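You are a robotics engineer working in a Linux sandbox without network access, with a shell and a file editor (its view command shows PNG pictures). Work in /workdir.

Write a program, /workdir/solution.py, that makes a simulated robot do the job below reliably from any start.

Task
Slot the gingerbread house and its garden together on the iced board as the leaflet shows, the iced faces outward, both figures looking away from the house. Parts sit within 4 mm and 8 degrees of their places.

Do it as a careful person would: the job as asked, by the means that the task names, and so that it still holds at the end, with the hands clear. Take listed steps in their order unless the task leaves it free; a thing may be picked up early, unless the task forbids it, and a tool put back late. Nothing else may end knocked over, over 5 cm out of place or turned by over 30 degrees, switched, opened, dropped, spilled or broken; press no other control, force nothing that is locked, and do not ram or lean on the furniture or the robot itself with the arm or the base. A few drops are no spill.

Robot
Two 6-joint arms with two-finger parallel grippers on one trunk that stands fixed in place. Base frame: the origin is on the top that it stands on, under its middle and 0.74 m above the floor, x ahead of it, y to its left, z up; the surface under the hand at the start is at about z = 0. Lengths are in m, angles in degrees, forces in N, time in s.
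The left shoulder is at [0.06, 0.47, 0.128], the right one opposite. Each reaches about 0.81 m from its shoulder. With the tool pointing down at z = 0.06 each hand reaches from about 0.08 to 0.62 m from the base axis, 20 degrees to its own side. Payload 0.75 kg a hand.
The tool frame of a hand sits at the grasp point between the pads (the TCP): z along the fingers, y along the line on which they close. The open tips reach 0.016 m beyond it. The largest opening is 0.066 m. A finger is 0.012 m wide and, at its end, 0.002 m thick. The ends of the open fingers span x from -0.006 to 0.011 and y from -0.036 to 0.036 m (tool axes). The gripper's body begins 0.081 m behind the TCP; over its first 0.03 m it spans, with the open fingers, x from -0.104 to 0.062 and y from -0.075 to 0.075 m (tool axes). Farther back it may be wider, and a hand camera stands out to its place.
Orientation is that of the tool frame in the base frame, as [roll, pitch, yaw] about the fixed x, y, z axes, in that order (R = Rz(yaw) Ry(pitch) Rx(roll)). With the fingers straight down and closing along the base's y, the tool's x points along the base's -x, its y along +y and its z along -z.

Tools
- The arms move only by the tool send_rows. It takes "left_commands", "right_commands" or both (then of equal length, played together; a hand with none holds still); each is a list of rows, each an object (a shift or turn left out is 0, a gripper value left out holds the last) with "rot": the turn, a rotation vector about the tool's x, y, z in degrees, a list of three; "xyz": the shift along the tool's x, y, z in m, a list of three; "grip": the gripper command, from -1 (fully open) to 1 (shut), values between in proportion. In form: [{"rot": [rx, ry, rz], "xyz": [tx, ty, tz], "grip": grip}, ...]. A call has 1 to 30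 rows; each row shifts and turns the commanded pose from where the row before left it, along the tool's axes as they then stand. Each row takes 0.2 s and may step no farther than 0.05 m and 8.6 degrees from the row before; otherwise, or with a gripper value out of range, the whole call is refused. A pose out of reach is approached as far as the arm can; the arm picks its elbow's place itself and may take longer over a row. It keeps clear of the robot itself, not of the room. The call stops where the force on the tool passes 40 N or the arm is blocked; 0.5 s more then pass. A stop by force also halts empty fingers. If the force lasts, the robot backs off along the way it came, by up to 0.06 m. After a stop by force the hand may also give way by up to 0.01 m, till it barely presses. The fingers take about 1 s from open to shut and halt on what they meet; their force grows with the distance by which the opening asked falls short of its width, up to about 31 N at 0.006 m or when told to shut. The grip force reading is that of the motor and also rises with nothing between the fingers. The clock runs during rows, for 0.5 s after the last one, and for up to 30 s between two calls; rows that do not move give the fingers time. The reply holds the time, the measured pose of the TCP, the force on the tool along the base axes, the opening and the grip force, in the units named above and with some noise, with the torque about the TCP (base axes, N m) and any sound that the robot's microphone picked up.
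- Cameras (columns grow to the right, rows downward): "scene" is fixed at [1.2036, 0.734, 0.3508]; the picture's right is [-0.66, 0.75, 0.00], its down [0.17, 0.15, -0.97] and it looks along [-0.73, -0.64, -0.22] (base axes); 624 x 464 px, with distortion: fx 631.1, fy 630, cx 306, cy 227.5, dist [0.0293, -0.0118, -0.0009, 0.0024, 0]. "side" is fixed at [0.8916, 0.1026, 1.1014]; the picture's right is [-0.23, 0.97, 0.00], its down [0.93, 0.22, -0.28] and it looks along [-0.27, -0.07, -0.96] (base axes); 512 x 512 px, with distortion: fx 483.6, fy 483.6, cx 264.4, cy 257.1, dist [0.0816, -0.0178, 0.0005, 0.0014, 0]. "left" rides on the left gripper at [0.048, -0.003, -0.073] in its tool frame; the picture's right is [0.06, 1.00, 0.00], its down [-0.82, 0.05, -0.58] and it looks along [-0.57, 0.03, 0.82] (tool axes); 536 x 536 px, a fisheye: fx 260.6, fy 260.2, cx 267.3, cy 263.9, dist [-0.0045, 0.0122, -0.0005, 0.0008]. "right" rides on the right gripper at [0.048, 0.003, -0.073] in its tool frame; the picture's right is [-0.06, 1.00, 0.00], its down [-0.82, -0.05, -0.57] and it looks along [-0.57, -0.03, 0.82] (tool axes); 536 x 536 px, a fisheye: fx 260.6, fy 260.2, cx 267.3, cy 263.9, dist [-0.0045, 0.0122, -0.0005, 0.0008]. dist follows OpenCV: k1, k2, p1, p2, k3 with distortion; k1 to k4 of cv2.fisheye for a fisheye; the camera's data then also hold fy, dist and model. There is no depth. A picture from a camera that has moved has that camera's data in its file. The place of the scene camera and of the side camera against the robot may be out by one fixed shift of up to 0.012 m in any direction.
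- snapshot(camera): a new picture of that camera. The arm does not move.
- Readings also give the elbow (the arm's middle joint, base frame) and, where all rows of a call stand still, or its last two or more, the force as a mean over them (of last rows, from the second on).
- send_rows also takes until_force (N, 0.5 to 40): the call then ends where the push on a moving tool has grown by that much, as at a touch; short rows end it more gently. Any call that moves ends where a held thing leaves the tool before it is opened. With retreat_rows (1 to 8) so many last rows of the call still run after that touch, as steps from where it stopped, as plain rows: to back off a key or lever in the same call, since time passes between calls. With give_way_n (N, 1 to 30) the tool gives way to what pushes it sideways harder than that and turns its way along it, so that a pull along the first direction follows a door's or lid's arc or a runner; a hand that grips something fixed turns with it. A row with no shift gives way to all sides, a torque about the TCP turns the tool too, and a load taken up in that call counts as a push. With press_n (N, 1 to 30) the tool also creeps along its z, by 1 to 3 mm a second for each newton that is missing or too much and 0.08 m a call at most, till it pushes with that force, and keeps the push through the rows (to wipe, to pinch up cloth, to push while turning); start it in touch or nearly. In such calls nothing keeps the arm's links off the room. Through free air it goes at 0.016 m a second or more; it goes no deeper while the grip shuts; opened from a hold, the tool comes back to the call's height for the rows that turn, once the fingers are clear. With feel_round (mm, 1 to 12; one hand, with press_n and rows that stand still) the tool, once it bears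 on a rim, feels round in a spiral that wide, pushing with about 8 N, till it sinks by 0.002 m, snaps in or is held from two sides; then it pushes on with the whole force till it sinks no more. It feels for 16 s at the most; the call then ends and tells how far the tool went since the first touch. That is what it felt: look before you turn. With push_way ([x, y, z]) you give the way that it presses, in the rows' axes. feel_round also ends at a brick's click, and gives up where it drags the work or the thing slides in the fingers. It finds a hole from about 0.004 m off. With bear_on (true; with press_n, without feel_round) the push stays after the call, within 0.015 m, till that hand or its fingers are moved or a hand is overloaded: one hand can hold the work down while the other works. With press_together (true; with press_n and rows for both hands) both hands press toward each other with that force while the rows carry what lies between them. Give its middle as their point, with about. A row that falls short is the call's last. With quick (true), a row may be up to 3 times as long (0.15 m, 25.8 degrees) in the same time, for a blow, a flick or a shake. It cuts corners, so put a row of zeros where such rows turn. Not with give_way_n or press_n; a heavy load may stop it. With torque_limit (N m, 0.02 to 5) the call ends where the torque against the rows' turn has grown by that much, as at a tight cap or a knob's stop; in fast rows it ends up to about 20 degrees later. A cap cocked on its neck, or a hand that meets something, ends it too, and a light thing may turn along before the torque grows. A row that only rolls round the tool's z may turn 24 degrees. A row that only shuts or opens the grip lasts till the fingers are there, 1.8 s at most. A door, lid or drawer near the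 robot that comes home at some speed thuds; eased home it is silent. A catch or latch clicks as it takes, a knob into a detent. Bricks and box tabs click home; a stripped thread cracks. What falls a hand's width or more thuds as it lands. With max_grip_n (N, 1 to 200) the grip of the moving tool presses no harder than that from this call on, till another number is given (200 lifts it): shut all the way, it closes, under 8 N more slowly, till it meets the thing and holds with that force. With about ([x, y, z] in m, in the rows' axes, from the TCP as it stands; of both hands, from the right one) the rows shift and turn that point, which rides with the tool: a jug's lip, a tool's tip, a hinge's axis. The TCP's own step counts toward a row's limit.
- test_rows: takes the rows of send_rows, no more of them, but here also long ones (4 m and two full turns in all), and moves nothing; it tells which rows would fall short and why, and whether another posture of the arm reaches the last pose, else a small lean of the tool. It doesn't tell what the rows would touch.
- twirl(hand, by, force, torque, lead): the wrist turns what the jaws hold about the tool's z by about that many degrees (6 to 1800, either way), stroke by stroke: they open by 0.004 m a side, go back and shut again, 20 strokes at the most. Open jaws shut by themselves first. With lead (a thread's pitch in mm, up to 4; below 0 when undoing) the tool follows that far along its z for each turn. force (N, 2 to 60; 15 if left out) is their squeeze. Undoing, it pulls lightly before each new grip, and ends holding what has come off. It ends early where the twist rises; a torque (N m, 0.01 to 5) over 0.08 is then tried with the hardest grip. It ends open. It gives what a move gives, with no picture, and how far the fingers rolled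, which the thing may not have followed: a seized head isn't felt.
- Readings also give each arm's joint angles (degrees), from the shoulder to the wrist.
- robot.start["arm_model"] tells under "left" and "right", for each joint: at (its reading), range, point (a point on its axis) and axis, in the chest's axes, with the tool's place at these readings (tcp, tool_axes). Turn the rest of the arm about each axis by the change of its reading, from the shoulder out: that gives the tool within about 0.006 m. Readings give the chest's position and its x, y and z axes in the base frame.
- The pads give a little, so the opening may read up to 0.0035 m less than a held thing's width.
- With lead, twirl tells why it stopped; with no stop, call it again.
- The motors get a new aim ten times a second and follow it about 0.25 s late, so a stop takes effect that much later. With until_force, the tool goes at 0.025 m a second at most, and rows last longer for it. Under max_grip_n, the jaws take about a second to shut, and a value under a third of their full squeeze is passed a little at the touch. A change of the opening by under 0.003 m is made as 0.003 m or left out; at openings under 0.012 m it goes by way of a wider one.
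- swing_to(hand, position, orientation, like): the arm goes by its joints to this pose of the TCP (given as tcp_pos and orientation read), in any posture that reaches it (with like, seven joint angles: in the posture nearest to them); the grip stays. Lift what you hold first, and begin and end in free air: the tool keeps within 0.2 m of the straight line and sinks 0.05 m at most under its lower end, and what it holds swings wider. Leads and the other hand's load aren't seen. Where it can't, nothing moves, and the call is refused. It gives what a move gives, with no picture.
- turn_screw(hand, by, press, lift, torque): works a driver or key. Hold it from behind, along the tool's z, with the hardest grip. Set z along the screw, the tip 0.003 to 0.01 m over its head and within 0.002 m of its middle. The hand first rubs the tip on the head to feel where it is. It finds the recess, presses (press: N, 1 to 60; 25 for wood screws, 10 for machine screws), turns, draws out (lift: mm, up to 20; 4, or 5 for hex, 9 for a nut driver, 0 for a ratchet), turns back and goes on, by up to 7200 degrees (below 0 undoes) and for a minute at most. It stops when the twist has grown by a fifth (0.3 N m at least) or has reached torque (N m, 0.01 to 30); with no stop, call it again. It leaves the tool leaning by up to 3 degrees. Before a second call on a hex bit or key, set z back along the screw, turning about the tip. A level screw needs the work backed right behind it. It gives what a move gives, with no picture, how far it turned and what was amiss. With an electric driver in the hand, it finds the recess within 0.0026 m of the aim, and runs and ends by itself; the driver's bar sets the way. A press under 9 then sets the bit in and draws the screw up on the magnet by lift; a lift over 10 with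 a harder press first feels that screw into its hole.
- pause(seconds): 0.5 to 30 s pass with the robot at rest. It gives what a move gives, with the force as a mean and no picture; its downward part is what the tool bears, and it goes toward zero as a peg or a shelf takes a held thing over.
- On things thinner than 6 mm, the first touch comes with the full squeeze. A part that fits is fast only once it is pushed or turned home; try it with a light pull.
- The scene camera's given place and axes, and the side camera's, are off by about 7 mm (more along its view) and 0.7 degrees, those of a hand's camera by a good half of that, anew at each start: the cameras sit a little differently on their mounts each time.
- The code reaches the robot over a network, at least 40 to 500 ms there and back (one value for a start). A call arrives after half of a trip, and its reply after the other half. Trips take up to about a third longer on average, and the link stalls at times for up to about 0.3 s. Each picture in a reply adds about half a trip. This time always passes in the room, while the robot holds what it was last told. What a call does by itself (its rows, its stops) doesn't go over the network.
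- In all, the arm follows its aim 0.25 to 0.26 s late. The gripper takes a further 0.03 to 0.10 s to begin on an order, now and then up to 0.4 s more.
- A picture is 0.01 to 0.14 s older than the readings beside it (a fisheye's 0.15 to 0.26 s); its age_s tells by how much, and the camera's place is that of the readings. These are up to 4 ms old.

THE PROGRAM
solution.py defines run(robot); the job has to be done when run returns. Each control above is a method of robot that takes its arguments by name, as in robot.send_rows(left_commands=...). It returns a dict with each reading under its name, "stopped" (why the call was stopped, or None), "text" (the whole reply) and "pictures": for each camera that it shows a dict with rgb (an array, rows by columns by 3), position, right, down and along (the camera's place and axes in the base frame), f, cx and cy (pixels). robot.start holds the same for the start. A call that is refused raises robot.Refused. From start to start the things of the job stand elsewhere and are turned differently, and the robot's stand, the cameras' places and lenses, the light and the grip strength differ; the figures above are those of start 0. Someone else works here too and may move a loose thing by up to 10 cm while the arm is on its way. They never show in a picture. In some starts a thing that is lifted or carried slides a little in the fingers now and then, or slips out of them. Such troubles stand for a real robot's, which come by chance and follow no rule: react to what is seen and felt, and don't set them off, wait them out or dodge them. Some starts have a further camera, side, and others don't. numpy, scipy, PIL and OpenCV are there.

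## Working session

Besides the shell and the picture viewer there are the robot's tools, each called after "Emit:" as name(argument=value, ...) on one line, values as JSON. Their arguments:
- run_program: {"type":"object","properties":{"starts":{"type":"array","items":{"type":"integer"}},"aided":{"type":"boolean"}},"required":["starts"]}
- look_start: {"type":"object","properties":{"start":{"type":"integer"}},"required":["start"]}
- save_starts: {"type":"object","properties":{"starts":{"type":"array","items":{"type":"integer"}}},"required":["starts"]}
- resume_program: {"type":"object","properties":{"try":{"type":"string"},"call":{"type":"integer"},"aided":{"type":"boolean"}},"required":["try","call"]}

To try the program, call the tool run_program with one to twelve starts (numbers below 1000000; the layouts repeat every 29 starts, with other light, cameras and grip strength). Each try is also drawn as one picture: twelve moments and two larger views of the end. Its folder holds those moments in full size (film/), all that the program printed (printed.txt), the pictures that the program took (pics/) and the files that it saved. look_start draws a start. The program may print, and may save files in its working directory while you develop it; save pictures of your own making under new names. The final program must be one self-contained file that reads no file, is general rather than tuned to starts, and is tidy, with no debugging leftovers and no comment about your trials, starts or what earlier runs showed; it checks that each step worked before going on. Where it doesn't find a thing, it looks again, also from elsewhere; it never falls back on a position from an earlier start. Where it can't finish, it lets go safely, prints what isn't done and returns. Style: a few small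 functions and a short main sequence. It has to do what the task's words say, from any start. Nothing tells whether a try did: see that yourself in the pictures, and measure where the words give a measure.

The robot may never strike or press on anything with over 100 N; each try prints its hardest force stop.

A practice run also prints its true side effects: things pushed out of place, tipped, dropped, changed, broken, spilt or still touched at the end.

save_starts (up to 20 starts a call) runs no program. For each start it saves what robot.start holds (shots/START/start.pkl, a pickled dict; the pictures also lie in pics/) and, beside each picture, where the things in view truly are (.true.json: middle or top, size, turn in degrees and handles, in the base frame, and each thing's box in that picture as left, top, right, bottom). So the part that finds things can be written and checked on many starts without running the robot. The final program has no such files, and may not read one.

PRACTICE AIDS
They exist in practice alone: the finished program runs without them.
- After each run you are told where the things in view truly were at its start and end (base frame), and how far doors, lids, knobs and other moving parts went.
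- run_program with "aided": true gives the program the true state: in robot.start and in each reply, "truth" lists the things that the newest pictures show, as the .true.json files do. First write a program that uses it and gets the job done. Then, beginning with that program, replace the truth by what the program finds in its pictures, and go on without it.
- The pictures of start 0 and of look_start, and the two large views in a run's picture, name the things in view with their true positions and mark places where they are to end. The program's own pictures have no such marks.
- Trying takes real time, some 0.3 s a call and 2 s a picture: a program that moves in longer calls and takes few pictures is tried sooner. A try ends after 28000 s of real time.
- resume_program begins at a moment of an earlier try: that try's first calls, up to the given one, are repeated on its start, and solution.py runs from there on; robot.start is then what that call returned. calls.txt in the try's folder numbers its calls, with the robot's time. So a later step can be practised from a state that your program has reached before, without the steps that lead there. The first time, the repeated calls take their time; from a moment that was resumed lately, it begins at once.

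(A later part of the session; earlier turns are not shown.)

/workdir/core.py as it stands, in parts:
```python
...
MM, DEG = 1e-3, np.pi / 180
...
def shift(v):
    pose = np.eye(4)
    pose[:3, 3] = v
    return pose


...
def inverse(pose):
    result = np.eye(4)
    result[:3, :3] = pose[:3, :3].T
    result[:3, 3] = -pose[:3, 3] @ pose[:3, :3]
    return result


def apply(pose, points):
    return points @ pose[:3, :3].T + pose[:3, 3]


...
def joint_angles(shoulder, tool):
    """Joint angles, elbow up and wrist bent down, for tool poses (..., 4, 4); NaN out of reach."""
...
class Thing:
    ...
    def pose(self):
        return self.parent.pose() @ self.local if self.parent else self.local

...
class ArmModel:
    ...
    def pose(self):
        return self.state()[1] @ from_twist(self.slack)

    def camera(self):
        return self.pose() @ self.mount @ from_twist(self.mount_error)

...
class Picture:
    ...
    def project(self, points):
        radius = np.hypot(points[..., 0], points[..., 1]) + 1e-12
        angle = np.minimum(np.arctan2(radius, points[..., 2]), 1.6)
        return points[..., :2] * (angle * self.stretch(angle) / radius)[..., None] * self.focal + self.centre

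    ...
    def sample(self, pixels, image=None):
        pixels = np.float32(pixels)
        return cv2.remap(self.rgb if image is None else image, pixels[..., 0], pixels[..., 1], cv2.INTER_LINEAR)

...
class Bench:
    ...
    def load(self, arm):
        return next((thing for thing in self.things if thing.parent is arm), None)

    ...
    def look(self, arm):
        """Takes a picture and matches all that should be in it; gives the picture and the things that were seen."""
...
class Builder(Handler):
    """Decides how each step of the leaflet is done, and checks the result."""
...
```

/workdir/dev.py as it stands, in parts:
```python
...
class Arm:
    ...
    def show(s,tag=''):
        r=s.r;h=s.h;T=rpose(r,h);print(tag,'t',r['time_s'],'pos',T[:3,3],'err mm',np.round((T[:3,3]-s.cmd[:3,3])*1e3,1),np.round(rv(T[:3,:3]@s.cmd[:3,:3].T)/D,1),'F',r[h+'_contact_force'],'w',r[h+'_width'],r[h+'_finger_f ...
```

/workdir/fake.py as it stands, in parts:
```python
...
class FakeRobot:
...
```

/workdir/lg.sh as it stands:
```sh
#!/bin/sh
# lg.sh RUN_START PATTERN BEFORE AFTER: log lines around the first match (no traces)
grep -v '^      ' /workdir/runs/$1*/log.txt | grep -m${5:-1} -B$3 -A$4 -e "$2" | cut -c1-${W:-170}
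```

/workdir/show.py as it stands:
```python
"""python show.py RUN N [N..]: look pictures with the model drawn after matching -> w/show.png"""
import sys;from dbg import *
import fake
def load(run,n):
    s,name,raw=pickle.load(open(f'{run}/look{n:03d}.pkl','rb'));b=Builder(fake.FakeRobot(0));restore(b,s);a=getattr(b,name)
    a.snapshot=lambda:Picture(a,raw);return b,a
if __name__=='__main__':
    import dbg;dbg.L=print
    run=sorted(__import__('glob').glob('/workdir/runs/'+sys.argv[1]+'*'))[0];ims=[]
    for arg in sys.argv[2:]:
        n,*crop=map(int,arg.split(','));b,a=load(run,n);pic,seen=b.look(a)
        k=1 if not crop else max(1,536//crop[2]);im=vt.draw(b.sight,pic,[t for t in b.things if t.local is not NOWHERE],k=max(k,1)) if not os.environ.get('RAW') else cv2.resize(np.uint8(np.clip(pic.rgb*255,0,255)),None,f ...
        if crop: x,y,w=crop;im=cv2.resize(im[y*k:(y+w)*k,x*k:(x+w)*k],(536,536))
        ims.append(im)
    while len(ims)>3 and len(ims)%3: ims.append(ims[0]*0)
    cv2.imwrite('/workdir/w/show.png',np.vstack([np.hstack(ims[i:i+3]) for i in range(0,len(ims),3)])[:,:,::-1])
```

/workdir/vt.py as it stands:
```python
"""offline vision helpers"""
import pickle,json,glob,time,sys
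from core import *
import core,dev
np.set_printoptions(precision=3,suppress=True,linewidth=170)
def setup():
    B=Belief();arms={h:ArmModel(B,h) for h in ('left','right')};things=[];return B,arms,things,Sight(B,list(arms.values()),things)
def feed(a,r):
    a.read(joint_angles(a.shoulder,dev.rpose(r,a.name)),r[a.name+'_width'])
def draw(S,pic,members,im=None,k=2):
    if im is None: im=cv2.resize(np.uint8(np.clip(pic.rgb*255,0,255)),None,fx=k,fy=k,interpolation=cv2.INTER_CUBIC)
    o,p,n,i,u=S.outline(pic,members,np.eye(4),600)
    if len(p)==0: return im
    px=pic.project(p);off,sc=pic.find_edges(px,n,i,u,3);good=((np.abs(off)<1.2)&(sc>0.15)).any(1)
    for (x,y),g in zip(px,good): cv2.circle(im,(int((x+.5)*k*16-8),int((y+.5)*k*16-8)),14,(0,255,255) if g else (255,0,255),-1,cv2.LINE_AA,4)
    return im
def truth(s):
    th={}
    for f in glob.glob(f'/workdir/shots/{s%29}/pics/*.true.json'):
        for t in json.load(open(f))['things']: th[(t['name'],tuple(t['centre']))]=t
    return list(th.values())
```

```bash
cd /workdir; cat > t35.py <<'E'
import sys,re,glob
import numpy as np
for f in sorted(sum([glob.glob('runs/%s*/log.txt'%r) for r in sys.argv[2:]],[])):
    on=False
    for l in open(f):
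        if l.startswith('MOVE'):
            on=l.startswith('MOVE '+sys.argv[1]);tr=[]
            if on: print('\n',f[5:-8],l[5:75].strip(),end='')
        if not on: continue
        if l.startswith('   inhand'): print('\n   ',l[l.index(' q '):].strip(),end='')
        if l.startswith('      h'):
            v=list(map(float,re.findall(r'-?\d+\.\d*',l)));tr.append(v)
        if l.startswith('    engage'):
            t=np.array(tr);k=np.flatnonzero(t[:,0]>10.5);k=k[-1] if len(k) else 0
            a=t[k];b=t[min(k+1,len(t)-1)];w=np.clip((a[0]-10.5)/(a[0]-b[0]+1e-9),0,1);c=a+w*(b-a);tr=[];fresh=True
            print(' (%.1f %.1f'%(c[1],c[2]),end='')
        if l.startswith('    review') and fresh:
            v=list(map(float,re.findall(r'-?\d+\.\d*',l)));print(' h%.0f/%.0f)'%(v[0],v[1]),end='');fresh=False;tr=[]
        if l.startswith('DONE'): print('\n    ',l[l.index('seen'):].strip(),end='')
E
python t35.py roof 034
```

```text
 034_start41 roof left cost 1.7 width 6 lean 45 tip 0 grasp at [-62.   0.   6.] boa
    q [-35.5  45.6  61.1 -60.9  81.   39.6] leeway [-0.6 -0.8] (-0.5 -1.2 h5/8) (-1.2 -4.1 h10/11) (-0.3 -1.8 h10/11) (0.4 -1.1 h10/11) (2.4 -1.8 h10/11) (-1.1 -2.0 h6/8) (-0.6 2.0 h-1/-0)
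     seen at [-1.3 0.9 0.2 | -0.2 -0.5 0.8] misfit 0.45
 034_start41 roof left cost 1.5 width 6 lean 45 tip 0 grasp at [67.  0.  6.] board
    q [-30.6  29.1  91.3 -80.6  35.7 -21.4] leeway [-0.1 -0.1] (0.8 0.5 h9/9) (0.8 0.0 h-1/-0)
     seen at [0.8 0.7 0.4 | 0.0 -0.1 0.3] misfit 0.32
 034_start43 roof left cost 1.1 width 6 lean 30 tip 0 grasp at [-65.   0.   6.] boa
    q [ -34.6   41.7   63.6  -58.2   84.1 -140.7] leeway [ 0.4 -1. ] (-0.2 -2.7 h10/12) (1.5 -2.2 h10/12) (0.8 -0.8 h10/11) (1.2 -3.9 h10/12) (2.0 -2.8 h10/12) (0.1 -2.8 h10/11) (0.8 -0.5 h10/11) (0.8 -5.1 h10/11) (2.5 -2.8 h10/12) (-2.5 -4.6 h10/12)
 034_start43 roof left cost 0.1 width 5 lean 29 tip 0 grasp at [-65.2  -0.2   4.1]
    q [ -33.8   43.    61.1  -58.1   86.5 -140.7] leeway [ 0.4 -0.7] (0.1 -2.4 h10/12) (0.1 -0.8 h10/11) (-0.6 -2.1 h10/12) (-0.6 -4.5 h10/12) (1.7 -2.3 h10/12) (-1.7 -1.7 h10/12) (-0.5 -0.4 h10/11) (-0.2 -4.9 h10/12) (3.4 -0.9 h10/12) (-1.6 -2.0 h10/12)
 034_start43 roof left cost 0.2 width 5 lean 27 tip 0 grasp at [-65.4  -0.4   3.7]
    q [ -33.3   46.1   55.1  -56.4   90.3 -143.1] leeway [ 0.5 -0.1] (0.7 -2.8 h10/12) (-0.1 -2.6 h10/11) (-0.2 -2.0 h10/12) (0.1 -2.6 h10/11) (1.3 -1.4 h10/11) (-1.8 -2.7 h10/12) (-0.8 1.5 h-1/-0)
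     seen at [-0.9 0.8 0.4 | 0.6 0.3 -0.6] misfit 0.37
 034_start43 roof left cost 1.5 width 6 lean 38 tip 0 grasp at [67.  0.  3.] board
    q [-28.2  19.5 105.2 -90.6  27.5  -7.8] leeway [-0.7 -0.7] (-0.3 -1.4 h-1/-1)
     seen at [-0.6 0.8 -0.6 | 0.7 -0.2 0.5] misfit 0.33
 034_start45 roof left cost 1.2 width 6 lean 23 tip 0 grasp at [-59.   0.   6.] boa
    q [-39.2  49.   48.8 -50.1  80.9  15.1] leeway [-0.7 -0.4] (-1.2 -0.1 h-1/0)
     seen at [-0.7 0.2 -0.1 | 0.2 0.4 -0.1] misfit 0.20
 034_start45 roof left cost 1.4 width 6 lean 38 tip 0 grasp at [67.  0.  3.] board
    q [-57.   30.8  85.9  75.7  36.4 145.7] leeway [-0.2 -0.2] (1.6 -3.0 h10/12) (-0.3 -0.2 h-1/-0)
     seen at [-0.2 0.9 -0.8 | 0.5 -0.8 0.9] misfit 0.36
 034_start46 roof left cost 1.2 width 6 lean 30 tip 0 grasp at [-62.   0.   9.] boa
    q [-36.   43.9  59.5 -54.7  83.4  34.5] leeway [-0.4 -0.3] (0.0 -1.2 h9/11) (0.2 -1.1 h9/11) (-1.3 -0.8 h10/12) (-0.6 -2.0 h10/11) (0.1 -2.1 h10/11) (-1.5 -1.1 h10/12) (-1.9 -1.1 h10/12) (-1.3 -4.4 h10/12) (1.8 -0.9 h10/11) (-3.0 -1.4 h10/12)
 034_start46 roof left cost 0.0 width 5 lean 30 tip 0 grasp at [-62.2   0.    7.1]
    q [-35.3  46.   55.1 -54.1  85.8  34.1] leeway [-0.1 -0.3] (0.0 -3.0 h10/12) (-0.1 -2.1 h10/11) (1.0 0.0 h9/10) (0.4 -2.9 h10/11) (2.6 -0.6 h10/11) (-1.3 0.1 h4/7) (-0.7 1.4 h-2/-1)
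     seen at [-0.0 0.8 0.6 | -0.1 0.0 -0.1] misfit 0.29
 034_start46 roof left cost 1.6 width 6 lean 38 tip 0 grasp at [67.  0.  3.] board
    q [-30.6  20.4 103.3 -85.8  25.1 -12.4] leeway [ 0.2 -1.2] (1.3 -1.4 h10/11) (1.0 -1.2 h-1/-1)
     seen at [1.8 0.3 -0.6 | 0.4 0.1 0.2] misfit 0.55
 034_start48 roof left cost 0.4 width 6 lean 38 tip 0 grasp at [13.  0. 42.] board
    q [-35.8  46.1  53.3 -58.9  71.   30.7] leeway [-0.9 -0.8] (-1.6 -2.3 h7/8) (-1.0 -3.4 h9/10) (-0.1 -2.5 h9/10) (-0.5 -3.1 h10/10) (2.0 -1.8 h10/10) (-1.6 -2.1 h9/9) (-0.4 1.7 h-2/-2)
     seen at [1.4 1.5 0.7 | 0.4 0.0 -0.0] misfit 0.61
 034_start48 roof left cost 1.5 width 6 lean 38 tip 0 grasp at [67.  0.  3.] board
    q [-53.3  21.2 101.8  84.8  30.5 144.1] leeway [ 0.3 -0.3] (0.4 -0.5 h-0/-0)
     seen at [1.2 0.4 -2.4 | 0.5 -0.4 0.1] misfit 0.77
 034_start49 roof left cost 0.1 width 6 lean 23 tip 0 grasp at [-2.  0. 39.] board
    q [-56.8  45.1  51.   38.2  41.5  21.3] leeway [-0.9  0.2] (-1.0 -0.0 h-1/-1)
     seen at [-0.6 1.0 0.6 | 0.5 -0.2 0.1] misfit 0.38
 034_start49 roof left cost 1.5 width 6 lean 38 tip 0 grasp at [67.  0.  3.] board
    q [-35.8  41.8  65.3 -63.1  36.9 -36.5] leeway [ 0.2 -0.8] (0.5 -0.9 h-1/-1)
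     seen at [0.4 0.6 0.1 | 0.2 0.8 -0.5] misfit 0.20
 034_start52 roof left cost 1.7 width 6 lean 45 tip 0 grasp at [-62.   0.   6.] boa
    q [-38.2  47.   58.1 -60.   82.9  40.6] leeway [-0.5 -0.5] (-0.6 -1.1 h4/8) (-0.1 -2.1 h10/11) (-1.2 -3.0 h9/11) (-0.2 -3.4 h10/11) (0.8 -2.6 h9/10) (-1.5 -2.3 h10/11) (-0.2 -0.9 h9/11) (0.2 -4.6 h10/11) (2.7 -2.0 h9/10) (-2.6 -5.1 h10/12)
 034_start52 roof left cost 0.8 width 5 lean 44 tip 0 grasp at [-60.5  -0.2   4.5]
    q [-38.2  50.3  51.5 -58.8  85.4  37.3] leeway [-0.  -0.6] (0.2 -3.0 h10/12) (0.3 -3.1 h10/12) (0.2 -0.8 h10/11) (1.5 -2.8 h10/12) (1.0 -3.3 h10/11) (-2.0 -4.6 h10/12) (0.8 -1.5 h9/10) (-0.7 -6.6 h10/11) (1.3 -4.9 h10/11) (-2.4 -4.9 h9/11)
 034_start52 roof left cost 0.8 width 5 lean 43 tip 0 grasp at [-60.6  -0.2   3.8]
    q [-37.7  50.1  52.3 -58.4  87.5  38.2] leeway [ 0.  -0.4] (0.7 -2.0 h10/12) (-0.8 -2.9 h10/11) (-0.2 -0.3 h-1/-1)
     seen at [-0.4 1.3 0.5 | 0.1 0.8 0.1] misfit 0.42
 034_start52 roof left cost 1.6 width 6 lean 38 tip 0 grasp at [67.  0.  3.] board
    q [-30.7  19.3 105.7 -87.4  24.2 -13.8] leeway [-0.4 -0.7] (-0.1 -0.5 h-0/0)
     seen at [-0.3 0.4 -0.7 | 0.0 0.7 -0.3] misfit 0.23
```

```bash
cd /workdir; grep -v '^      ' runs/034_start46/log.txt | grep -A200 "AUDIT chimney" | grep -v "look" | grep -E "grip|DONE|review" | cut -c1-150 | head -30; grep -h "DONE chimney" runs/034_start4[13589]/log.txt runs/034_start52/log.txt | cut -c1-100
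```

```text
   grip chimney w 24.2 err [-2.5 0.2 -2.4 | -0.1 -0.1 0.2] q [ 58.9  42.5  50.2 -28.   47.7  41.5]
    review h 0.5 top 0.5 [0.1 2.4] rot [ 0.7 -0.5  0.1] inhand [1.2 -0.0 1.3 | 0.6 -0.7 0.4]
DONE chimney misses 0 seen at [0.0 3.2 -0.9 | 1.8 -1.0 0.3] misfit 1.10
   grip chimney w 24.2 err [-0.4 -0.4 -0.8 | -0.1 0.1 -0.0] q [ 57.9  41.   53.7 -27.2  44.7  40.5]
    review h -0.0 top -0.0 [1.3 2.7] rot [ 0.5 -0.9  0.4] inhand [0.4 0.3 0.7 | -0.1 -1.0 -0.5]
DONE chimney misses 0 seen at [0.6 2.9 -1.2 | 1.0 -1.3 0.4] misfit 1.13
   grip chimney w 24.2 err [1.7 1.1 1.5 | 0.1 0.1 -0.0] q [ 58.3  41.7  53.  -28.3  45.4  41.7]
    review h -0.2 top -0.2 [0.8 2.5] rot [ 0.7 -1.1 -1.5] inhand [-1.7 -0.4 -2.0 | 0.5 -1.7 1.3]
DONE chimney misses 0 seen at [0.3 3.5 -1.1 | 1.9 -1.3 0.4] misfit 1.23
   grip chimney w 23.1 err [5.0 -0.6 3.9 | 0.2 0.8 -0.1] q [ 58.   41.6  53.6 -27.1  45.   41. ]
    review h -1.2 top -1.2 [1.  2.5] rot [ 0.4 -0.   0.3] inhand [-4.8 0.2 -4.3 | -0.0 -1.4 -0.2]
DONE chimney misses 0 seen at [0.6 2.6 -1.0 | 0.9 0.5 0.1] misfit 1.02
   grip chimney w 24.2 err [-2.2 0.1 0.7 | 0.1 -0.2 -0.0] q [  57.9   42.3   52.   -25.5   47.2 -140.9]
    review h -1.5 top -1.5 [-0.1  2.4] rot [0.2 1.7 0.5] inhand [2.0 0.6 -1.2 | -1.3 -3.0 -0.1]
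DONE chimney misses 0 seen at [-0.5 2.3 -1.6 | -1.5 0.6 0.1] misfit 1.21
   grip chimney w 24.2 err [-0.2 -0.5 1.2 | 0.1 0.3 -0.1] q [  58.6   42.8   51.1  -28.    48.1 -140.1]
    review h -0.1 top -0.1 [-1.6  2.8] rot [ 0.8 -0.8  0.4] inhand [-1.3 -0.4 -0.7 | 0.5 1.9 0.5]
DONE chimney misses 0 seen at [-1.1 4.0 -1.6 | 3.4 0.8 -0.1] misfit 1.39
   grip chimney w 23.1 err [4.6 0.9 4.0 | -0.1 0.4 -0.2] q [ 58.1  41.9  52.9 -26.9  45.7  40.7]
    review h -0.2 top -0.2 [-0.6  2.2] rot [0.3 0.5 0.8] inhand [-4.4 0.3 -3.4 | 0.4 -1.2 -0.7]
DONE chimney misses 0 seen at [-0.7 4.9 -1.0 | -0.7 -0.7 0.2] misfit 2.01
   grip chimney w 24.2 err [-0.2 -0.4 -0.8 | 0.1 0.3 0.1] q [ 58.8  42.4  50.7 -28.6  48.2  41. ]
    review h -0.3 top -0.3 [-0.   2.4] rot [ 0.5 -1.4 -0.7] inhand [-0.4 -0.3 1.0 | -0.8 -1.9 1.0]
DONE chimney misses 0 seen at [0.1 3.1 -1.4 | 1.8 -1.1 0.1] misfit 1.13
   grip chimney w 24.2 err [-0.7 0.3 0.0 | -0.4 0.1 0.2] q [ 58.   41.3  53.  -27.2  45.1  41.3]
    review h -1.0 top -1.0 [0.3 2.9] rot [ 0.3 -0.7 -0. ] inhand [1.2 0.3 -0.2 | 0.2 -0.6 -1.2]
DONE chimney misses 0 seen at [0.2 3.2 -1.3 | 1.5 -1.3 -0.0] misfit 1.20
DONE chimney misses 0 seen at [0.1 -0.7 -1.5 | 0.9 -0.8 0.6] misfit 0.68
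DONE chimney misses 0 seen at [-0.2 -2.4 -0.7 | -2.2 1.2 -0.2] misfit 0.75
DONE chimney misses 0 seen at [-0.3 2.8 -1.2 | 0.3 0.5 0.0] misfit 1.15
DONE chimney misses 0 seen at [0.9 2.3 -0.3 | 0.5 -1.4 0.1] misfit 0.87
DONE chimney misses 0 seen at [-0.3 2.2 -0.9 | 0.7 -0.7 -0.2] misfit 0.87
DONE chimney misses 0 seen at [-0.3 0.5 -1.1 | -1.9 0.6 0.0] misfit 0.60
DONE chimney misses 0 seen at [-0.9 1.9 -0.7 | -1.1 0.1 -0.4] misfit 0.95
DONE chimney misses 0 seen at [0.9 -0.6 -1.2 | -0.9 0.4 -0.1] misfit 0.63
DONE chimney misses 0 seen at [0.7 -0.2 -1.5 | 0.3 -0.8 0.4] misfit 0.61
DONE chimney misses 0 seen at [-0.4 -1.3 -1.5 | 0.1 0.2 -0.5] misfit 0.78
DONE chimney misses 0 seen at [-0.1 -2.1 -1.8 | -0.6 1.0 0.0] misfit 1.01
DONE chimney misses 0 seen at [-0.1 -1.0 -1.7 | -0.6 0.5 -0.0] misfit 0.72
DONE chimney misses 0 seen at [0.6 0.7 -1.3 | -0.9 0.3 -0.0] misfit 0.67
DONE chimney misses 0 seen at [-0.5 1.5 -0.8 | -0.2 0.4 -0.3] misfit 0.67
```

```bash
cd /workdir; grep -A400 "AUDIT chimney" runs/034_start46/log.txt | grep -v "look" | grep -A13 "inhand.*leeway" | cut -c1-120 | head -44; python t35.py chimney 034 | cut -c1-150 | grep -v "^ 034" | paste - - | cut -c1-200
```

```text
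   inhand [1.5 0.1 1.2 | 1.2 0.2 0.1] q [ 58.1  40.   48.8 -25.1  51.5  37.7] leeway [-0.2  2. ]
      h 15.9 aside [-1.3  1.9] rot [-0.   0.4 -0.4]
      h 9.0 aside [-1.4  2. ] rot [-0.   0.7 -0.2]
      h 9.1 aside [-1.4  1.6] rot [-0.   0.7 -0.3]
      h 9.7 aside [-0.9  2.2] rot [ 0.   0.5 -0. ]
      h 10.1 aside [-1.3  1.8] rot [-0.   0.4  0. ]
      h 0.1 aside [-0.8  2.2] rot [-0.1  0.6  0. ]
    engage 7 [-0.2  2. ] True
      h -0.2 aside [-0.9  1.6] rot [-0.1  0.4 -0. ]
      h -0.0 aside [-0.9  1.7] rot [-0.1  0.4 -0.1]
    review h 0.5 top 0.5 [0.1 2.4] rot [ 0.7 -0.5  0.1] inhand [1.2 -0.0 1.3 | 0.6 -0.7 0.4]
   release w 24.2
DONE chimney misses 0 seen at [0.0 3.2 -0.9 | 1.8 -1.0 0.3] misfit 1.10
MOVE chimney right cost 1.1 width 24 lean 45 tip 0 grasp at [-0.  0. 36.] board (459,88,211) call 1753 t 2158 
--
   inhand [0.7 0.0 0.7 | 0.8 0.2 0.1] q [ 57.9  39.9  49.4 -25.3  50.8  37.8] leeway [-0.2  1.6]
      h 18.1 aside [-0.1  2.4] rot [ 0.2 -0.2 -0.1]
      h 8.5 aside [-1.   1.8] rot [-0.1  0.4 -0.1]
      h 10.0 aside [-0.4  0.9] rot [-0.1  0.3 -0.2]
      h -0.7 aside [-0.2  1.2] rot [-0.2  0.6 -0.3]
    engage 7 [-0.2  1.6] True
      h -0.9 aside [0.3 2.3] rot [ 0.3  0.3 -0.3]
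      h -0.7 aside [-0.   2.4] rot [ 0.3  0.4 -0.4]
    review h -0.0 top -0.0 [1.3 2.7] rot [ 0.5 -0.9  0.4] inhand [0.4 0.3 0.7 | -0.1 -1.0 -0.5]
   release w 24.2
DONE chimney misses 0 seen at [0.6 2.9 -1.2 | 1.0 -1.3 0.4] misfit 1.13
MOVE chimney right cost 1.1 width 24 lean 45 tip 0 grasp at [-0.  0. 36.] board (459,88,211) call 1795 t 2196 
   grip chimney w 24.2 err [1.7 1.1 1.5 | 0.1 0.1 -0.0] q [ 58.3  41.7  53.  -28.3  45.4  41.7]
   inhand [-1.2 0.0 -2.3 | -0.3 -0.4 -0.1] q [ 57.9  39.7  50.4 -25.1  50.3  37.8] leeway [-0.2  1.9]
      h 15.1 aside [-0.3  2.6] rot [ 0.4 -0.   0.2]
      h 7.3 aside [-0.6  2.5] rot [0.1 0.5 0.1]
      h 12.5 aside [-0.  2.] rot [ 0.2  0.2 -0.1]
      h 0.0 aside [-1.   2.4] rot [ 0.1  0.8 -0.1]
    engage 7 [-0.2  1.9] True
      h -0.5 aside [-0.8  2.6] rot [0.1 0.2 0.1]
      h -0.5 aside [-0.8  2.9] rot [0.2 0.2 0.2]
    review h -0.2 top -0.2 [0.8 2.5] rot [ 0.7 -1.1 -1.5] inhand [-1.7 -0.4 -2.0 | 0.5 -1.7 1.3]
   release w 24.2
DONE chimney misses 0 seen at [0.3 3.5 -1.1 | 1.9 -1.3 0.4] misfit 1.23
MOVE chimney right cost 1.1 width 24 lean 45 tip 0 grasp at [-0.  0. 36.] board (459,88,211) call 1841 t 2242 
   grip chimney w 23.1 err [5.0 -0.6 3.9 | 0.2 0.8 -0.1] q [ 58.   41.6  53.6 -27.1  45.   41. ]
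   inhand [-4.5 0.3 -4.6 | 0.1 -1.6 -0.5] q [ 58.   40.5  49.1 -24.7  51.1  37.4] leeway [-0.3  2. ]
      h 17.1 aside [-1.1  1.4] rot [ 0.3 -0.2 -0.1]
      h 9.4 aside [-1.1  1.2] rot [ 0.1  0.4 -0.2]
	    q [-53.9  37.5  47.4  15.9  78.3 139.1] leeway [ 0.3 -1. ] (0.7 -1.4 h-0/-0)
     seen at [0.1 -0.7 -1.5 | 0.9 -0.8 0.6] misfit 0.68	    q [ 53.1  37.   56.2 -11.7  43.1  14.1] leeway [ 0.5 -2.1] (0.6 -1.8 h0/0)
     seen at [-0.2 -2.4 -0.7 | -2.2 1.2 -0.2] misfit 0.75	    q [-38.4  32.7  55.1 -22.7  84.3  71.2] leeway [ 0.1 -0.1] (0.1 0.5 h-0/-0)
     seen at [-0.3 2.8 -1.2 | 0.3 0.5 0.0] misfit 1.15	    q [-48.7  30.2  58.2   5.6  79.2 -30.7] leeway [-0.1  0.8] (-0.6 1.6 h-0/-0)
     seen at [0.9 2.3 -0.3 | 0.5 -1.4 0.1] misfit 0.87	    q [-50.5  34.7  50.8  10.9  89.1 115.7] leeway [-0.8  1.8] (-0.8 1.6 h2/2)
     seen at [-0.3 2.2 -0.9 | 0.7 -0.7 -0.2] misfit 0.87	    q [-49.7  42.2  43.5  -4.5  57.8   9.2] leeway [ 0.  -0.4] (0.3 -0.4 h-0/-0)
     seen at [-0.3 0.5 -1.1 | -1.9 0.6 0.0] misfit 0.60	    q [ 41.2  32.6  54.6   8.2  73.7 -20.8] leeway [-0.6  1.8] (-0.9 1.5 h-0/-0)
     seen at [-0.9 1.9 -0.7 | -1.1 0.1 -0.4] misfit 0.95	    q [-40.6  34.8  51.7 -18.7  84.1  67. ] leeway [0.1 0.7] (0.4 0.4 h-1/-1)
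     seen at [-0.0 1.7 -1.3 | -0.3 0.4 0.1] misfit 0.87	    q [ 58.1  40.   48.8 -25.1  51.5  37.7] leeway [-0.2  2. ] (-1.4 2.0 h0/0)
     seen at [0.0 3.2 -0.9 | 1.8 -1.0 0.3] misfit 1.10	    q [ 57.9  39.9  49.4 -25.3  50.8  37.8] leeway [-0.2  1.6] (-0.8 1.9 h-0/-0)
     seen at [0.6 2.9 -1.2 | 1.0 -1.3 0.4] misfit 1.13	    q [ 57.9  39.7  50.4 -25.1  50.3  37.8] leeway [-0.2  1.9] (-0.2 2.1 h-0/-0)
     seen at [0.3 3.5 -1.1 | 1.9 -1.3 0.4] misfit 1.23	    q [ 58.   40.5  49.1 -24.7  51.1  37.4] leeway [-0.3  2. ] (-1.0 2.3 h-1/-1)
     seen at [0.6 2.6 -1.0 | 0.9 0.5 0.1] misfit 1.02	    q [  58.1   39.4   52.1  -25.5   49.2 -141.1] leeway [-0.2  2.2] (-0.1 1.1 h-2/-2)
     seen at [-0.5 2.3 -1.6 | -1.5 0.6 0.1] misfit 1.21	    q [  58.2   39.6   51.9  -26.2   49.2 -141.3] leeway [-0.3  2.2] (-0.9 2.1 h-0/-0)
     seen at [-1.1 4.0 -1.6 | 3.4 0.8 -0.1] misfit 1.39	    q [ 57.8  40.1  50.3 -24.7  50.2  37.5] leeway [-0.4  2. ] (-1.2 2.0 h-0/-0)
     seen at [-0.7 4.9 -1.0 | -0.7 -0.7 0.2] misfit 2.01	    q [ 57.9  40.1  48.8 -24.4  51.8  37. ] leeway [-0.4  2. ] (-0.7 2.1 h-0/-0)
     seen at [0.1 3.1 -1.4 | 1.8 -1.1 0.1] misfit 1.13	    q [ 57.9  40.3  48.9 -24.8  51.3  37.3] leeway [-0.4  1.9] (-0.8 3.0 h-1/-1)
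     seen at [0.2 3.2 -1.3 | 1.5 -1.3 -0.0] misfit 1.20	    q [-46.6  35.6  51.3  -7.7  65.5  22.8] leeway [ 1.1 -0.3] (1.7 -0.1 h-1/-1)
     seen at [0.9 -0.6 -1.2 | -0.9 0.4 -0.1] misfit 0.63	    q [  59.    39.2   52.4  -27.3   50.  -137.3] leeway [ 0.2 -0.1] (0.2 -0.1 h-2/-2)
     seen at [0.7 -0.2 -1.5 | 0.3 -0.8 0.4] misfit 0.61	    q [-57.1  40.1  46.5  17.5  59.6 149.2] leeway [-0.2 -0.5] (0.5 -0.3 h-1/-1)
     seen at [-0.4 -1.3 -1.5 | 0.1 0.2 -0.5] misfit 0.78	    q [ 42.3  32.1  57.3   8.7  60.9 -16. ] leeway [ 0.3 -1.8] (0.4 -2.2 h-0/-0)
     seen at [-0.1 -2.1 -1.8 | -0.6 1.0 0.0] misfit 1.01	    q [ 42.2  32.2  56.7   8.6  62.  -16. ] leeway [ 0.4 -1.4] (1.3 -1.1 h-0/-0)
     seen at [-0.1 -1.0 -1.7 | -0.6 0.5 -0.0] misfit 0.72	    q [-40.7  33.6  53.5 -17.3  82.5  62.2] leeway [0.4 0. ] (-0.6 0.5 h-1/-1)
     seen at [0.6 0.7 -1.3 | -0.9 0.3 -0.0] misfit 0.67	    q [-43.1  28.9  61.4  -4.5  67.5  16.2] leeway [-0.3  2. ] (-0.2 1.9 h-0/-0)
     seen at [-0.5 1.5 -0.8 | -0.2 0.4 -0.3] misfit 0.67	
```

```bash
cd /workdir; ls runs/034_start46 | grep -v "^look"; ls runs/034_start46/film runs/034_start46/pics | head -30; cat runs/034_start46/printed.txt | head
```

```text
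calls.txt
end.pkl
film
film.png
log.txt
pics
printed.txt
solution.py
runs/034_start46/film:
00_0s.png
01_70s.png
02_177s.png
03_359s.png
04_702s.png
05_971s.png
06_1196s.png
07_1634s.png
08_2235s.png
09_2749s.png
10_3208s.png
11_3721s.png

runs/034_start46/pics:
000_left.json
000_left.png
000_right.json
000_right.png
000_scene.json
000_scene.png
000_side.json
000_side.png
015_left.json
015_left.png
020_left.json
020_left.png
025_left.json
025_left.png
030_left.json
Giving up: the part does not stay in its place
Not in place: chimney, window gable
S wa wa S do do wi ! ro6 S ro1 ch S lo S lo up up lo S lo RACK S ! ! snP sn maP ma fe fe A3.54 ch ch ch ch ch ch ch ch ch | calls 2120 looks 396 real 2531 cpu 294
```

```bash
cd /workdir; cat runs/034_start50/calls.txt | head -8 | cut -c1-400; cat > t36.py <<'E'
from dbg import *
import fake
for s in range(29):
    b=Builder(fake.FakeRobot(s));o=''
    for a in b.arms:
        above = shift(np.maximum((0.33, 0, 0.27) - a.pose()[:3, 3], 0) * (1, 0, 1)) @ a.pose()
        o+=' %s %s %s |'%(np.round(a.pose()[:3,3]*1e3).astype(int),np.round(a.q/DEG).astype(int),np.round(joint_angles(a.shoulder,above)[[2,4]]/DEG))
    print(s,o)
E
python t36.py
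```

```text
1 0.9 s swing_to
2 2.8 s send_rows
3 7.5 s send_rows
4 8.5 s swing_to
5 9.6 s swing_to
6 10.9 s pause
7 12.0 s swing_to
8 13.2 s send_rows
0  [333 117 207] [-52  19  67   0  95 -52] [ 52. 109.] | [ 332 -121  230] [52 18 64  0 99 52] [ 54. 108.] |
1  [298 744 257] [ 49   3  79   0 100  49] [ 72. 104.] | [ 326 -137  255] [ 51  15  63   0 102  51] [ 59. 106.] |
2  [287 751 255] [51  2 81  0 98 51] [ 71. 103.] | [ 356 -675  194] [-35   2  92   0  87 -35] [ 78. 102.] |
3  [370 192 207] [-42  12  76   0  92 -42] [ 63. 105.] | [342 -87 206] [54 26 56  0 99 53] [ 36. 115.] |
4  [338 699 198] [39  2 92  0 88 39] [ 78. 102.] | [ 301 -186  241] [50  3 82  0 95 50] [ 71. 102.] |
5  [336 701 196] [40  2 92  0 88 40] [ 78. 102.] | [ 327 -132  208] [52 15 72  0 93 52] [ 58. 107.] |
6  [365 204 209] [-41  10  80   0  91 -41] [ 67. 104.] | [ 338 -101  207] [53 22 62  0 97 53] [ 45. 111.] |
7  [234 672 283] [ 49 -15  94   0 102  49] [ 81. 103.] | [346 -75 241] [ 54  31  40   0 109  54] [ 25. 120.] |
8  [341 695 199] [39  2 92  0 88 39] [ 78. 102.] | [ 307 -175  233] [50  6 80  0 94 50] [ 69. 103.] |
9  [366 201 208] [-41  10  79   0  91 -41] [ 66. 104.] | [342 -87 206] [54 26 56  0 99 53] [ 36. 115.] |
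10  [325 139 239] [-51  14  68   0  99 -51] [ 60. 106.] | [ 333 -119  240] [ 52  19  60   0 101  52] [ 53. 108.] |
11  [370 192 208] [-42  12  76   0  92 -42] [ 63. 105.] | [ 335 -111  207] [53 20 65  0 95 52] [ 50. 109.] |
12  [293 742 262] [49  1 81  0 99 49] [ 74. 102.] | [ 333 -119  207] [52 18 68  0 95 52] [ 52. 108.] |
13  [365 203 209] [-41  10  80   0  91 -41] [ 67. 103.] | [ 270 -105  261] [ 60  14  63   0 103  60] [ 49. 110.] |
14  [284 753 219] [52  2 88  0 92 52] [ 70. 104.] | [345 -74 206] [ 54  29  51   0 101  54] [ 24. 120.] |
15  [296 195 296] [-49   3  72   0 105 -49] [ 66. 107.] | [ 363 -667  235] [-33   2  84   0  95 -33] [ 78. 102.] |
16  [328 132 245] [-52  16  64   0 101 -51] [ 58. 106.] | [ 320 -150  207] [51 12 78  0 92 51] [ 62. 105.] |
17  [372 190 207] [-42  13  76   0  92 -42] [ 62. 105.] | [340 -95 206] [53 23 60  0 97 53] [ 41. 112.] |
18  [279 755 197] [52  2 92  0 88 52] [ 70. 104.] | [344 -80 229] [ 54  29  47   0 105  54] [ 31. 117.] |
19  [361 209 209] [-41   9  81   0  91 -41] [ 69. 103.] | [340 -95 207] [53 23 60  0 97 53] [ 42. 112.] |
20  [350 683 193] [36  2 92  0 87 36] [ 78. 102.] | [ 340 -243  251] [39  1 82  0 97 39] [ 79. 100.] |
21  [291 746 198] [50  2 92  0 88 50] [ 71. 104.] | [340 -93 207] [53 24 59  0 98 53] [ 40. 113.] |
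22  [324 142 208] [-51  13  75   0  92 -51] [ 60. 105.] | [ 322 -145  208] [51 12 76  0 92 51] [ 61. 105.] |
23  [341 242 244] [-39   2  84   0  95 -39] [ 79. 101.] | [281 -71 259] [ 61  23  50   0 107  61] [ 31. 117.] |
24  [286 754 244] [51  3 82  0 97 51] [ 70. 104.] | [ 360 -675  250] [-34   3  81   0  98 -34] [ 78. 102.] |
25  [346 234 243] [-40   3  82   0  96 -39] [ 77. 101.] | [348 -58 205] [ 55  34  43   0 104  55] [nan nan] |
26  [318 155 271] [-51  12  65   0 104 -51] [ 64. 105.] | [ 323 -143  239] [51 13 69  0 98 51] [ 61. 105.] |
27  [363 207 208] [-41   9  81   0  91 -41] [ 68. 103.] | [342 -89 207] [53 25 57  0 99 53] [ 37. 114.] |
28  [341 702 259] [ 39   3  79   0 100  39] [ 77. 102.] | [ 329 -129  234] [52 16 65  0 99 52] [ 57. 107.] |
```

```bash
cd /workdir; cat runs/034_start50/pics/000_right.json | tr -d ' \n' | cut -c1-400; echo; sed -n 1,8p runs/034_start50/calls.txt; python - <<'E'
import json
import numpy as np
for s in ('left','right'):
    print(s,json.load(open(f'/workdir/runs/034_start50/pics/000_{s}.json'))['position'])
E
```

```text
{"position":[0.3009,-0.0609,0.2876],"right":[0.0584,0.9983,-0.0131],"down":[0.8206,-0.0405,0.57],"along":[0.5684,-0.044,-0.8216],"f":260.6,"cx":267.3,"cy":263.9,"fy":260.2,"dist":[-0.0045,0.0122,-0.0005,0.0008],"model":"fisheye","age_s":0.208}

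1 0.9 s swing_to
2 2.8 s send_rows
3 7.5 s send_rows
4 8.5 s swing_to
5 9.6 s swing_to
6 10.9 s pause
7 12.0 s swing_to
8 13.2 s send_rows
left [0.2468, 0.7474, 0.3138]
right [0.3009, -0.0609, 0.2876]
```

View /workdir/runs/034_start50/pics/000_side.png

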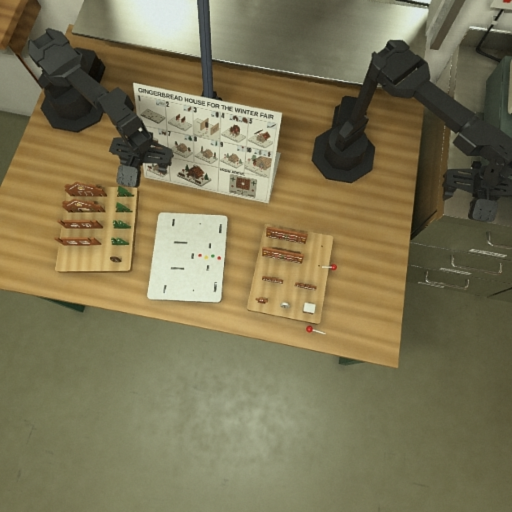

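```bash
cd /workdir; python t35.py man 034 | cut -c1-260 | grep -v "^$" | paste - - - | cut -c6-330; W=150 ./lg.sh 034_start46 "STROKE rack" 2 32 | grep -v "^   look.*l rack"; W=150 ./lg.sh 034_start49 "TROUBLE" 6 3
```

```text
start41 man left cost 0.4 width 6 lean 30 tip 11 grasp at [ 6.  0. 41.] board	    q [ -4.2  23.6  90.2 -28.7  77.4 -92.2] leeway [0. 0.] (0.2 0.9 h-1/-1)	     seen at [8.1 -0.8 -1.8 | -0.5 -0.1 0.0] misfit 2.37
start41 man left cost 1.2 width 6 lean 30 tip 11 grasp at [-6.  0. 47.] board	    q [-28.1  31.2  76.1 -29.6  76.8 -63.4] leeway [0. 0.] (-0.7 1.4 h-1/-1)	     seen at [-0.6 -0.5 -0.4 | 0.5 0.3 0.6] misfit 0.26
start43 man left cost 4.3 width 36 lean 0 tip 11 grasp at [-0.  -3.  32.5] boa	    q [-32.2  39.   59.3 -12.7  79.9 -98.5] leeway [0. 0.] (-0.4 1.2 h7/8) (0.5 0.8 h7/7) (0.2 2.4 h7/8) (0.4 -0.4 h8/8) (2.2 0.5 h8/8) (-1.6 1.4 h7/10) (0.5 3.2 h8/8) (1.1 -0.7 h6/6) (-2.8 0.3 h9/10)	 034_start43 man left cost 0.0 width 30 lean 
 [ -7.1  10.9 107.4 -25.9  54.9  12.5] leeway [0. 0.] (1.2 0.8 h-2/-2)	     seen at [-0.3 -0.6 -1.3 | -0.9 0.3 -1.3] misfit 0.39	 034_start43 man left cost 1.3 width 6 lean 23 tip 11 grasp at [-6.  0. 50.] board
 [-26.2  33.2  69.9 -25.1  88.1 -34. ] leeway [0. 0.] (-0.7 1.9 h1/1)	     seen at [-0.9 -0.4 -0.2 | -0.3 -0.1 -0.1] misfit 0.27	 034_start45 man left cost 0.5 width 6 lean 38 tip -11 grasp at [ 6.  0. 41.] board
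 [-20.9  13.  109.4 -43.2  41.4 -84.9] leeway [0. 0.] (-0.9 -1.9 h-0/-0)	     seen at [2.6 -0.5 -1.4 | -0.4 -0.5 -0.5] misfit 0.81	 034_start45 man left cost 1.3 width 6 lean 23 tip 11 grasp at [-6.  0. 50.] board
 [ -47.2   32.7   70.6  -17.2   62.  -101.4] leeway [0. 0.] (-0.1 2.3 h0/0)	     seen at [-0.5 -0.5 -0.7 | 0.1 0.3 -0.3] misfit 0.28	 034_start46 man left cost 1.3 width 6 lean 38 tip 11 grasp at [12.  0. 20.] board
 [ -0.5  28.8  89.3 -36.2  77.9 -75.7] leeway [0. 0.] (0.7 1.6 h-0/-0)	     seen at [3.4 0.5 -0.1 | -1.0 1.6 -0.5] misfit 1.17	 034_start46 man left cost 1.5 width 6 lean 23 tip 11 grasp at [-6.  0. 50.] board
 [-27.9  31.7  72.4 -23.7  79.3 -50. ] leeway [0. 0.] (-1.1 1.0 h-1/-1)	     seen at [-1.1 0.2 -0.3 | 0.0 0.4 0.0] misfit 0.29	 034_start48 man left cost 0.6 width 6 lean 45 tip 11 grasp at [ 6.  0. 38.] board
 [  5.7  26.9  92.2 -45.7  75.7 -74. ] leeway [0. 0.] (1.2 1.3 h-2/-1)	     seen at [5.8 0.8 -0.7 | -0.1 0.5 -0.8] misfit 1.73	 034_start48 man left cost 1.5 width 6 lean 23 tip 11 grasp at [-6.  0. 50.] board
 [-27.2  31.9  72.1 -23.7  81.8 -44.2] leeway [0. 0.] (-0.5 0.3 h-0/-0)	     seen at [-0.5 0.4 -0.3 | -0.4 0.0 0.2] misfit 0.23	 034_start49 man left cost 0.2 width 6 lean 23 tip -11 grasp at [-0.  0. 44.] board
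 [-26.4   8.7 109.8 -19.2  39.6  68.1] leeway [0. 0.] (-0.6 -1.7 h-1/-1)	     seen at [-1.3 -0.1 -1.2 | 0.0 -0.3 -0.9] misfit 0.53	 034_start49 man left cost 1.1 width 6 lean 30 tip 11 grasp at [-6.  0. 47.] board
 [-39.4  32.2  74.4 -32.8  60.1 -82.7] leeway [0. 0.] (-0.9 1.5 h0/0)	     seen at [-0.5 1.3 -0.1 | -0.3 0.5 0.5] misfit 0.41	 034_start52 man left cost 0.5 width 6 lean 38 tip -11 grasp at [ 6.  0. 41.] board
 [  3.7  11.9 111.  -42.8  56.9 -61.5] leeway [0. 0.] (1.2 -1.8 h-1/-1)	     seen at [5.4 0.1 -1.4 | -0.7 0.2 -0.3] misfit 1.61	 034_start52 man left cost 1.3 width 6 lean 23 tip 11 grasp at [-6.  0. 50.] board
 [-27.9  31.9  72.5 -21.7  79.7 -52.8] leeway [0. 0.] (-0.9 2.4 h1/1)	     seen at [-1.5 0.2 -0.4 | -0.2 -0.2 -0.3] misfit 0.46	
   look 247 l board:79/223 lollip:100/83
DONE lollipop misses 0 seen at [-1.1 0.2 -0.8 | -0.3 -0.2 -0.0] misfit 0.29
STROKE rack (555,370,86) to [521.6 369.6  85.7] n 4 call 1295
   look 248 l board:85/187 leafle:97/34 rack:78/28 !chimne:0/20 lollip:97/97
   grip rack w 36.3 err [0.3 0.9 -3.6 | -0.4 -0.1 -0.0] q [-14.5  15.1 109.2   0.8  54.4  80.7]
   look 249 l board:86/113 lollip:97/101
   look 250 l board:88/102 lollip:99/101
   release w 36.3
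   look 251 l board:82/141 !leafle:66/15 !rack:66/21 lollip:97/100
   stroke end (521,371,86)
STROKE board (449,112,165) to [460.  85. 210.] n 13 call 1322
   look 252 l board:94/74 !leafle:0/19 lollip:96/59
   grip board w 15.4 err [0.2 -0.0 -0.2 | -0.1 0.1 -0.3] q [-36.4  18.4 105.1   0.9  55.7 -21.3]
   look 253 l board:90/42 lollip:98/62
   look 254 l board:90/41 lollip:98/57
   look 255 l board:88/34 !leafle:2/40 rack:75/224 lollip:98/63 MISS leaflet 1
   look 256 l board:74/39 !leafle:0/41 rack:65/249 lollip:98/61 MISS leaflet 2
   look 257 l board:81/38 !leafle:0/32 rack:73/172 lollip:98/62 MISS leaflet 2
   look 258 l board:75/41 !leafle:0/48 rack:77/254 lollip:98/60 MISS leaflet 3
   release w 15.4
   look 259 l board:91/60 !leafle:0/56 rack:72/322 lollip:53/49 MISS leaflet 4
   stroke end (462,85,211)
TROUBLE no way to bring the snowman to its place call 1355 advance <fill <attempt
   look 260 r board:83/191 leafle:74/91 lollip:81/27 lollip:82/87
FIND leaflet True [280.3  -9.1   4.3] y [-1.0, -0.06, -0.0] z [-0.0, -0.01, 1.0] on None
STROKE rack (526,371,86) to [521.6 369.6  85.7] n 2 call 1360
   look 261 l board:90/125 leafle:87/56 rack:78/37 lollip:98/100
   release w 0.0
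TROUBLE the rack is not seen where it should be call 1379 grip <stroke <make_room <advance <fill <attempt
   look 262 l board:85/152 leafle:54/72 rack:82/371 chimne:100/63 lollip:96/76
FIND rack True [524.1 369.4  19.8] y [-1.0, 0.07, 0.0] z [0.0, 0.0, 1.0] on None
MOVE snowman left cost 3.0 width 6 lean 30 tip -11 grasp at [-3.  0. 29.] board (461,84,211) call 1384 t 1738 STOPOVER
   look 264 l board:97/49 rack:94/230
   grip snowman w 5.1 err [1.1 -1.1 -4.0 | 0.4 -0.4 0.1] q [ -1.6  56.6  36.6 -28.7  88.3 -84.5]
   look 183 l board:100/39 leafle:100/28 rack:60/69 lollip:67/40
   release w 15.4
   look 184 l board:97/43 leafle:100/30 rack:67/111 lollip:66/50
   stroke end (492,-26,229)
STROKE board (492,-26,229) to [ 465.  -25. -120.] n 6 call 1023
   look 185 l board:80/181 rack:97/48 lollip:96/58
TROUBLE the board has moved call 1029 grip <stroke <advance <fill <attempt
STROKE board (489,-33,229) to [ 465.  -25. -120.] n 5 call 1030
   look 186 l board:79/194 rack:100/49 lollip:94/36
   grip board w 15.6 err [-0.4 -0.1 -0.8 | 0.1 -0.0 0.1] q [-40.9  46.5  54.9  -1.2  77.4 -88.4]
```

```bash
cd /workdir; RAW=1 python show.py 034_start46 248 261 262 >/dev/null; cp w/show.png w/a.png; cat > t37.py <<'E'
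# rectified top view of the racks from the last looks
import sys,glob;from show import *
import dbg;dbg.L=lambda *a:None
run=sorted(glob.glob('/workdir/runs/'+sys.argv[1]+'*'))[0];ims=[]
for arg in sys.argv[2:]:
    n,side=arg.split(',');b,a=load(run,int(n));pic,seen=b.look(a);r=b.racks[getattr(b,side)]
    x,y=np.meshgrid(np.arange(-120,120,.5),np.arange(150,-150,-.5))
    im=np.uint8(np.clip(pic.sample(pic.project(apply(inverse(a.camera())@r.pose(),np.stack([x,y,0*x],-1)*MM)))*255,0,255)).copy()
    for gx in range(-100,101,20):
        for gy in range(-140,141,20): cv2.circle(im,(240+2*gx,300-2*gy),2 if gx==0 or gy==0 else 1,(0,0,255),-1)
    ims.append(im)
cv2.imwrite('w/show.png',np.hstack(ims)[:,:,::-1])
E
python t37.py 034_start46 262,left 264,left 2,left
```

```text
(no output)
```

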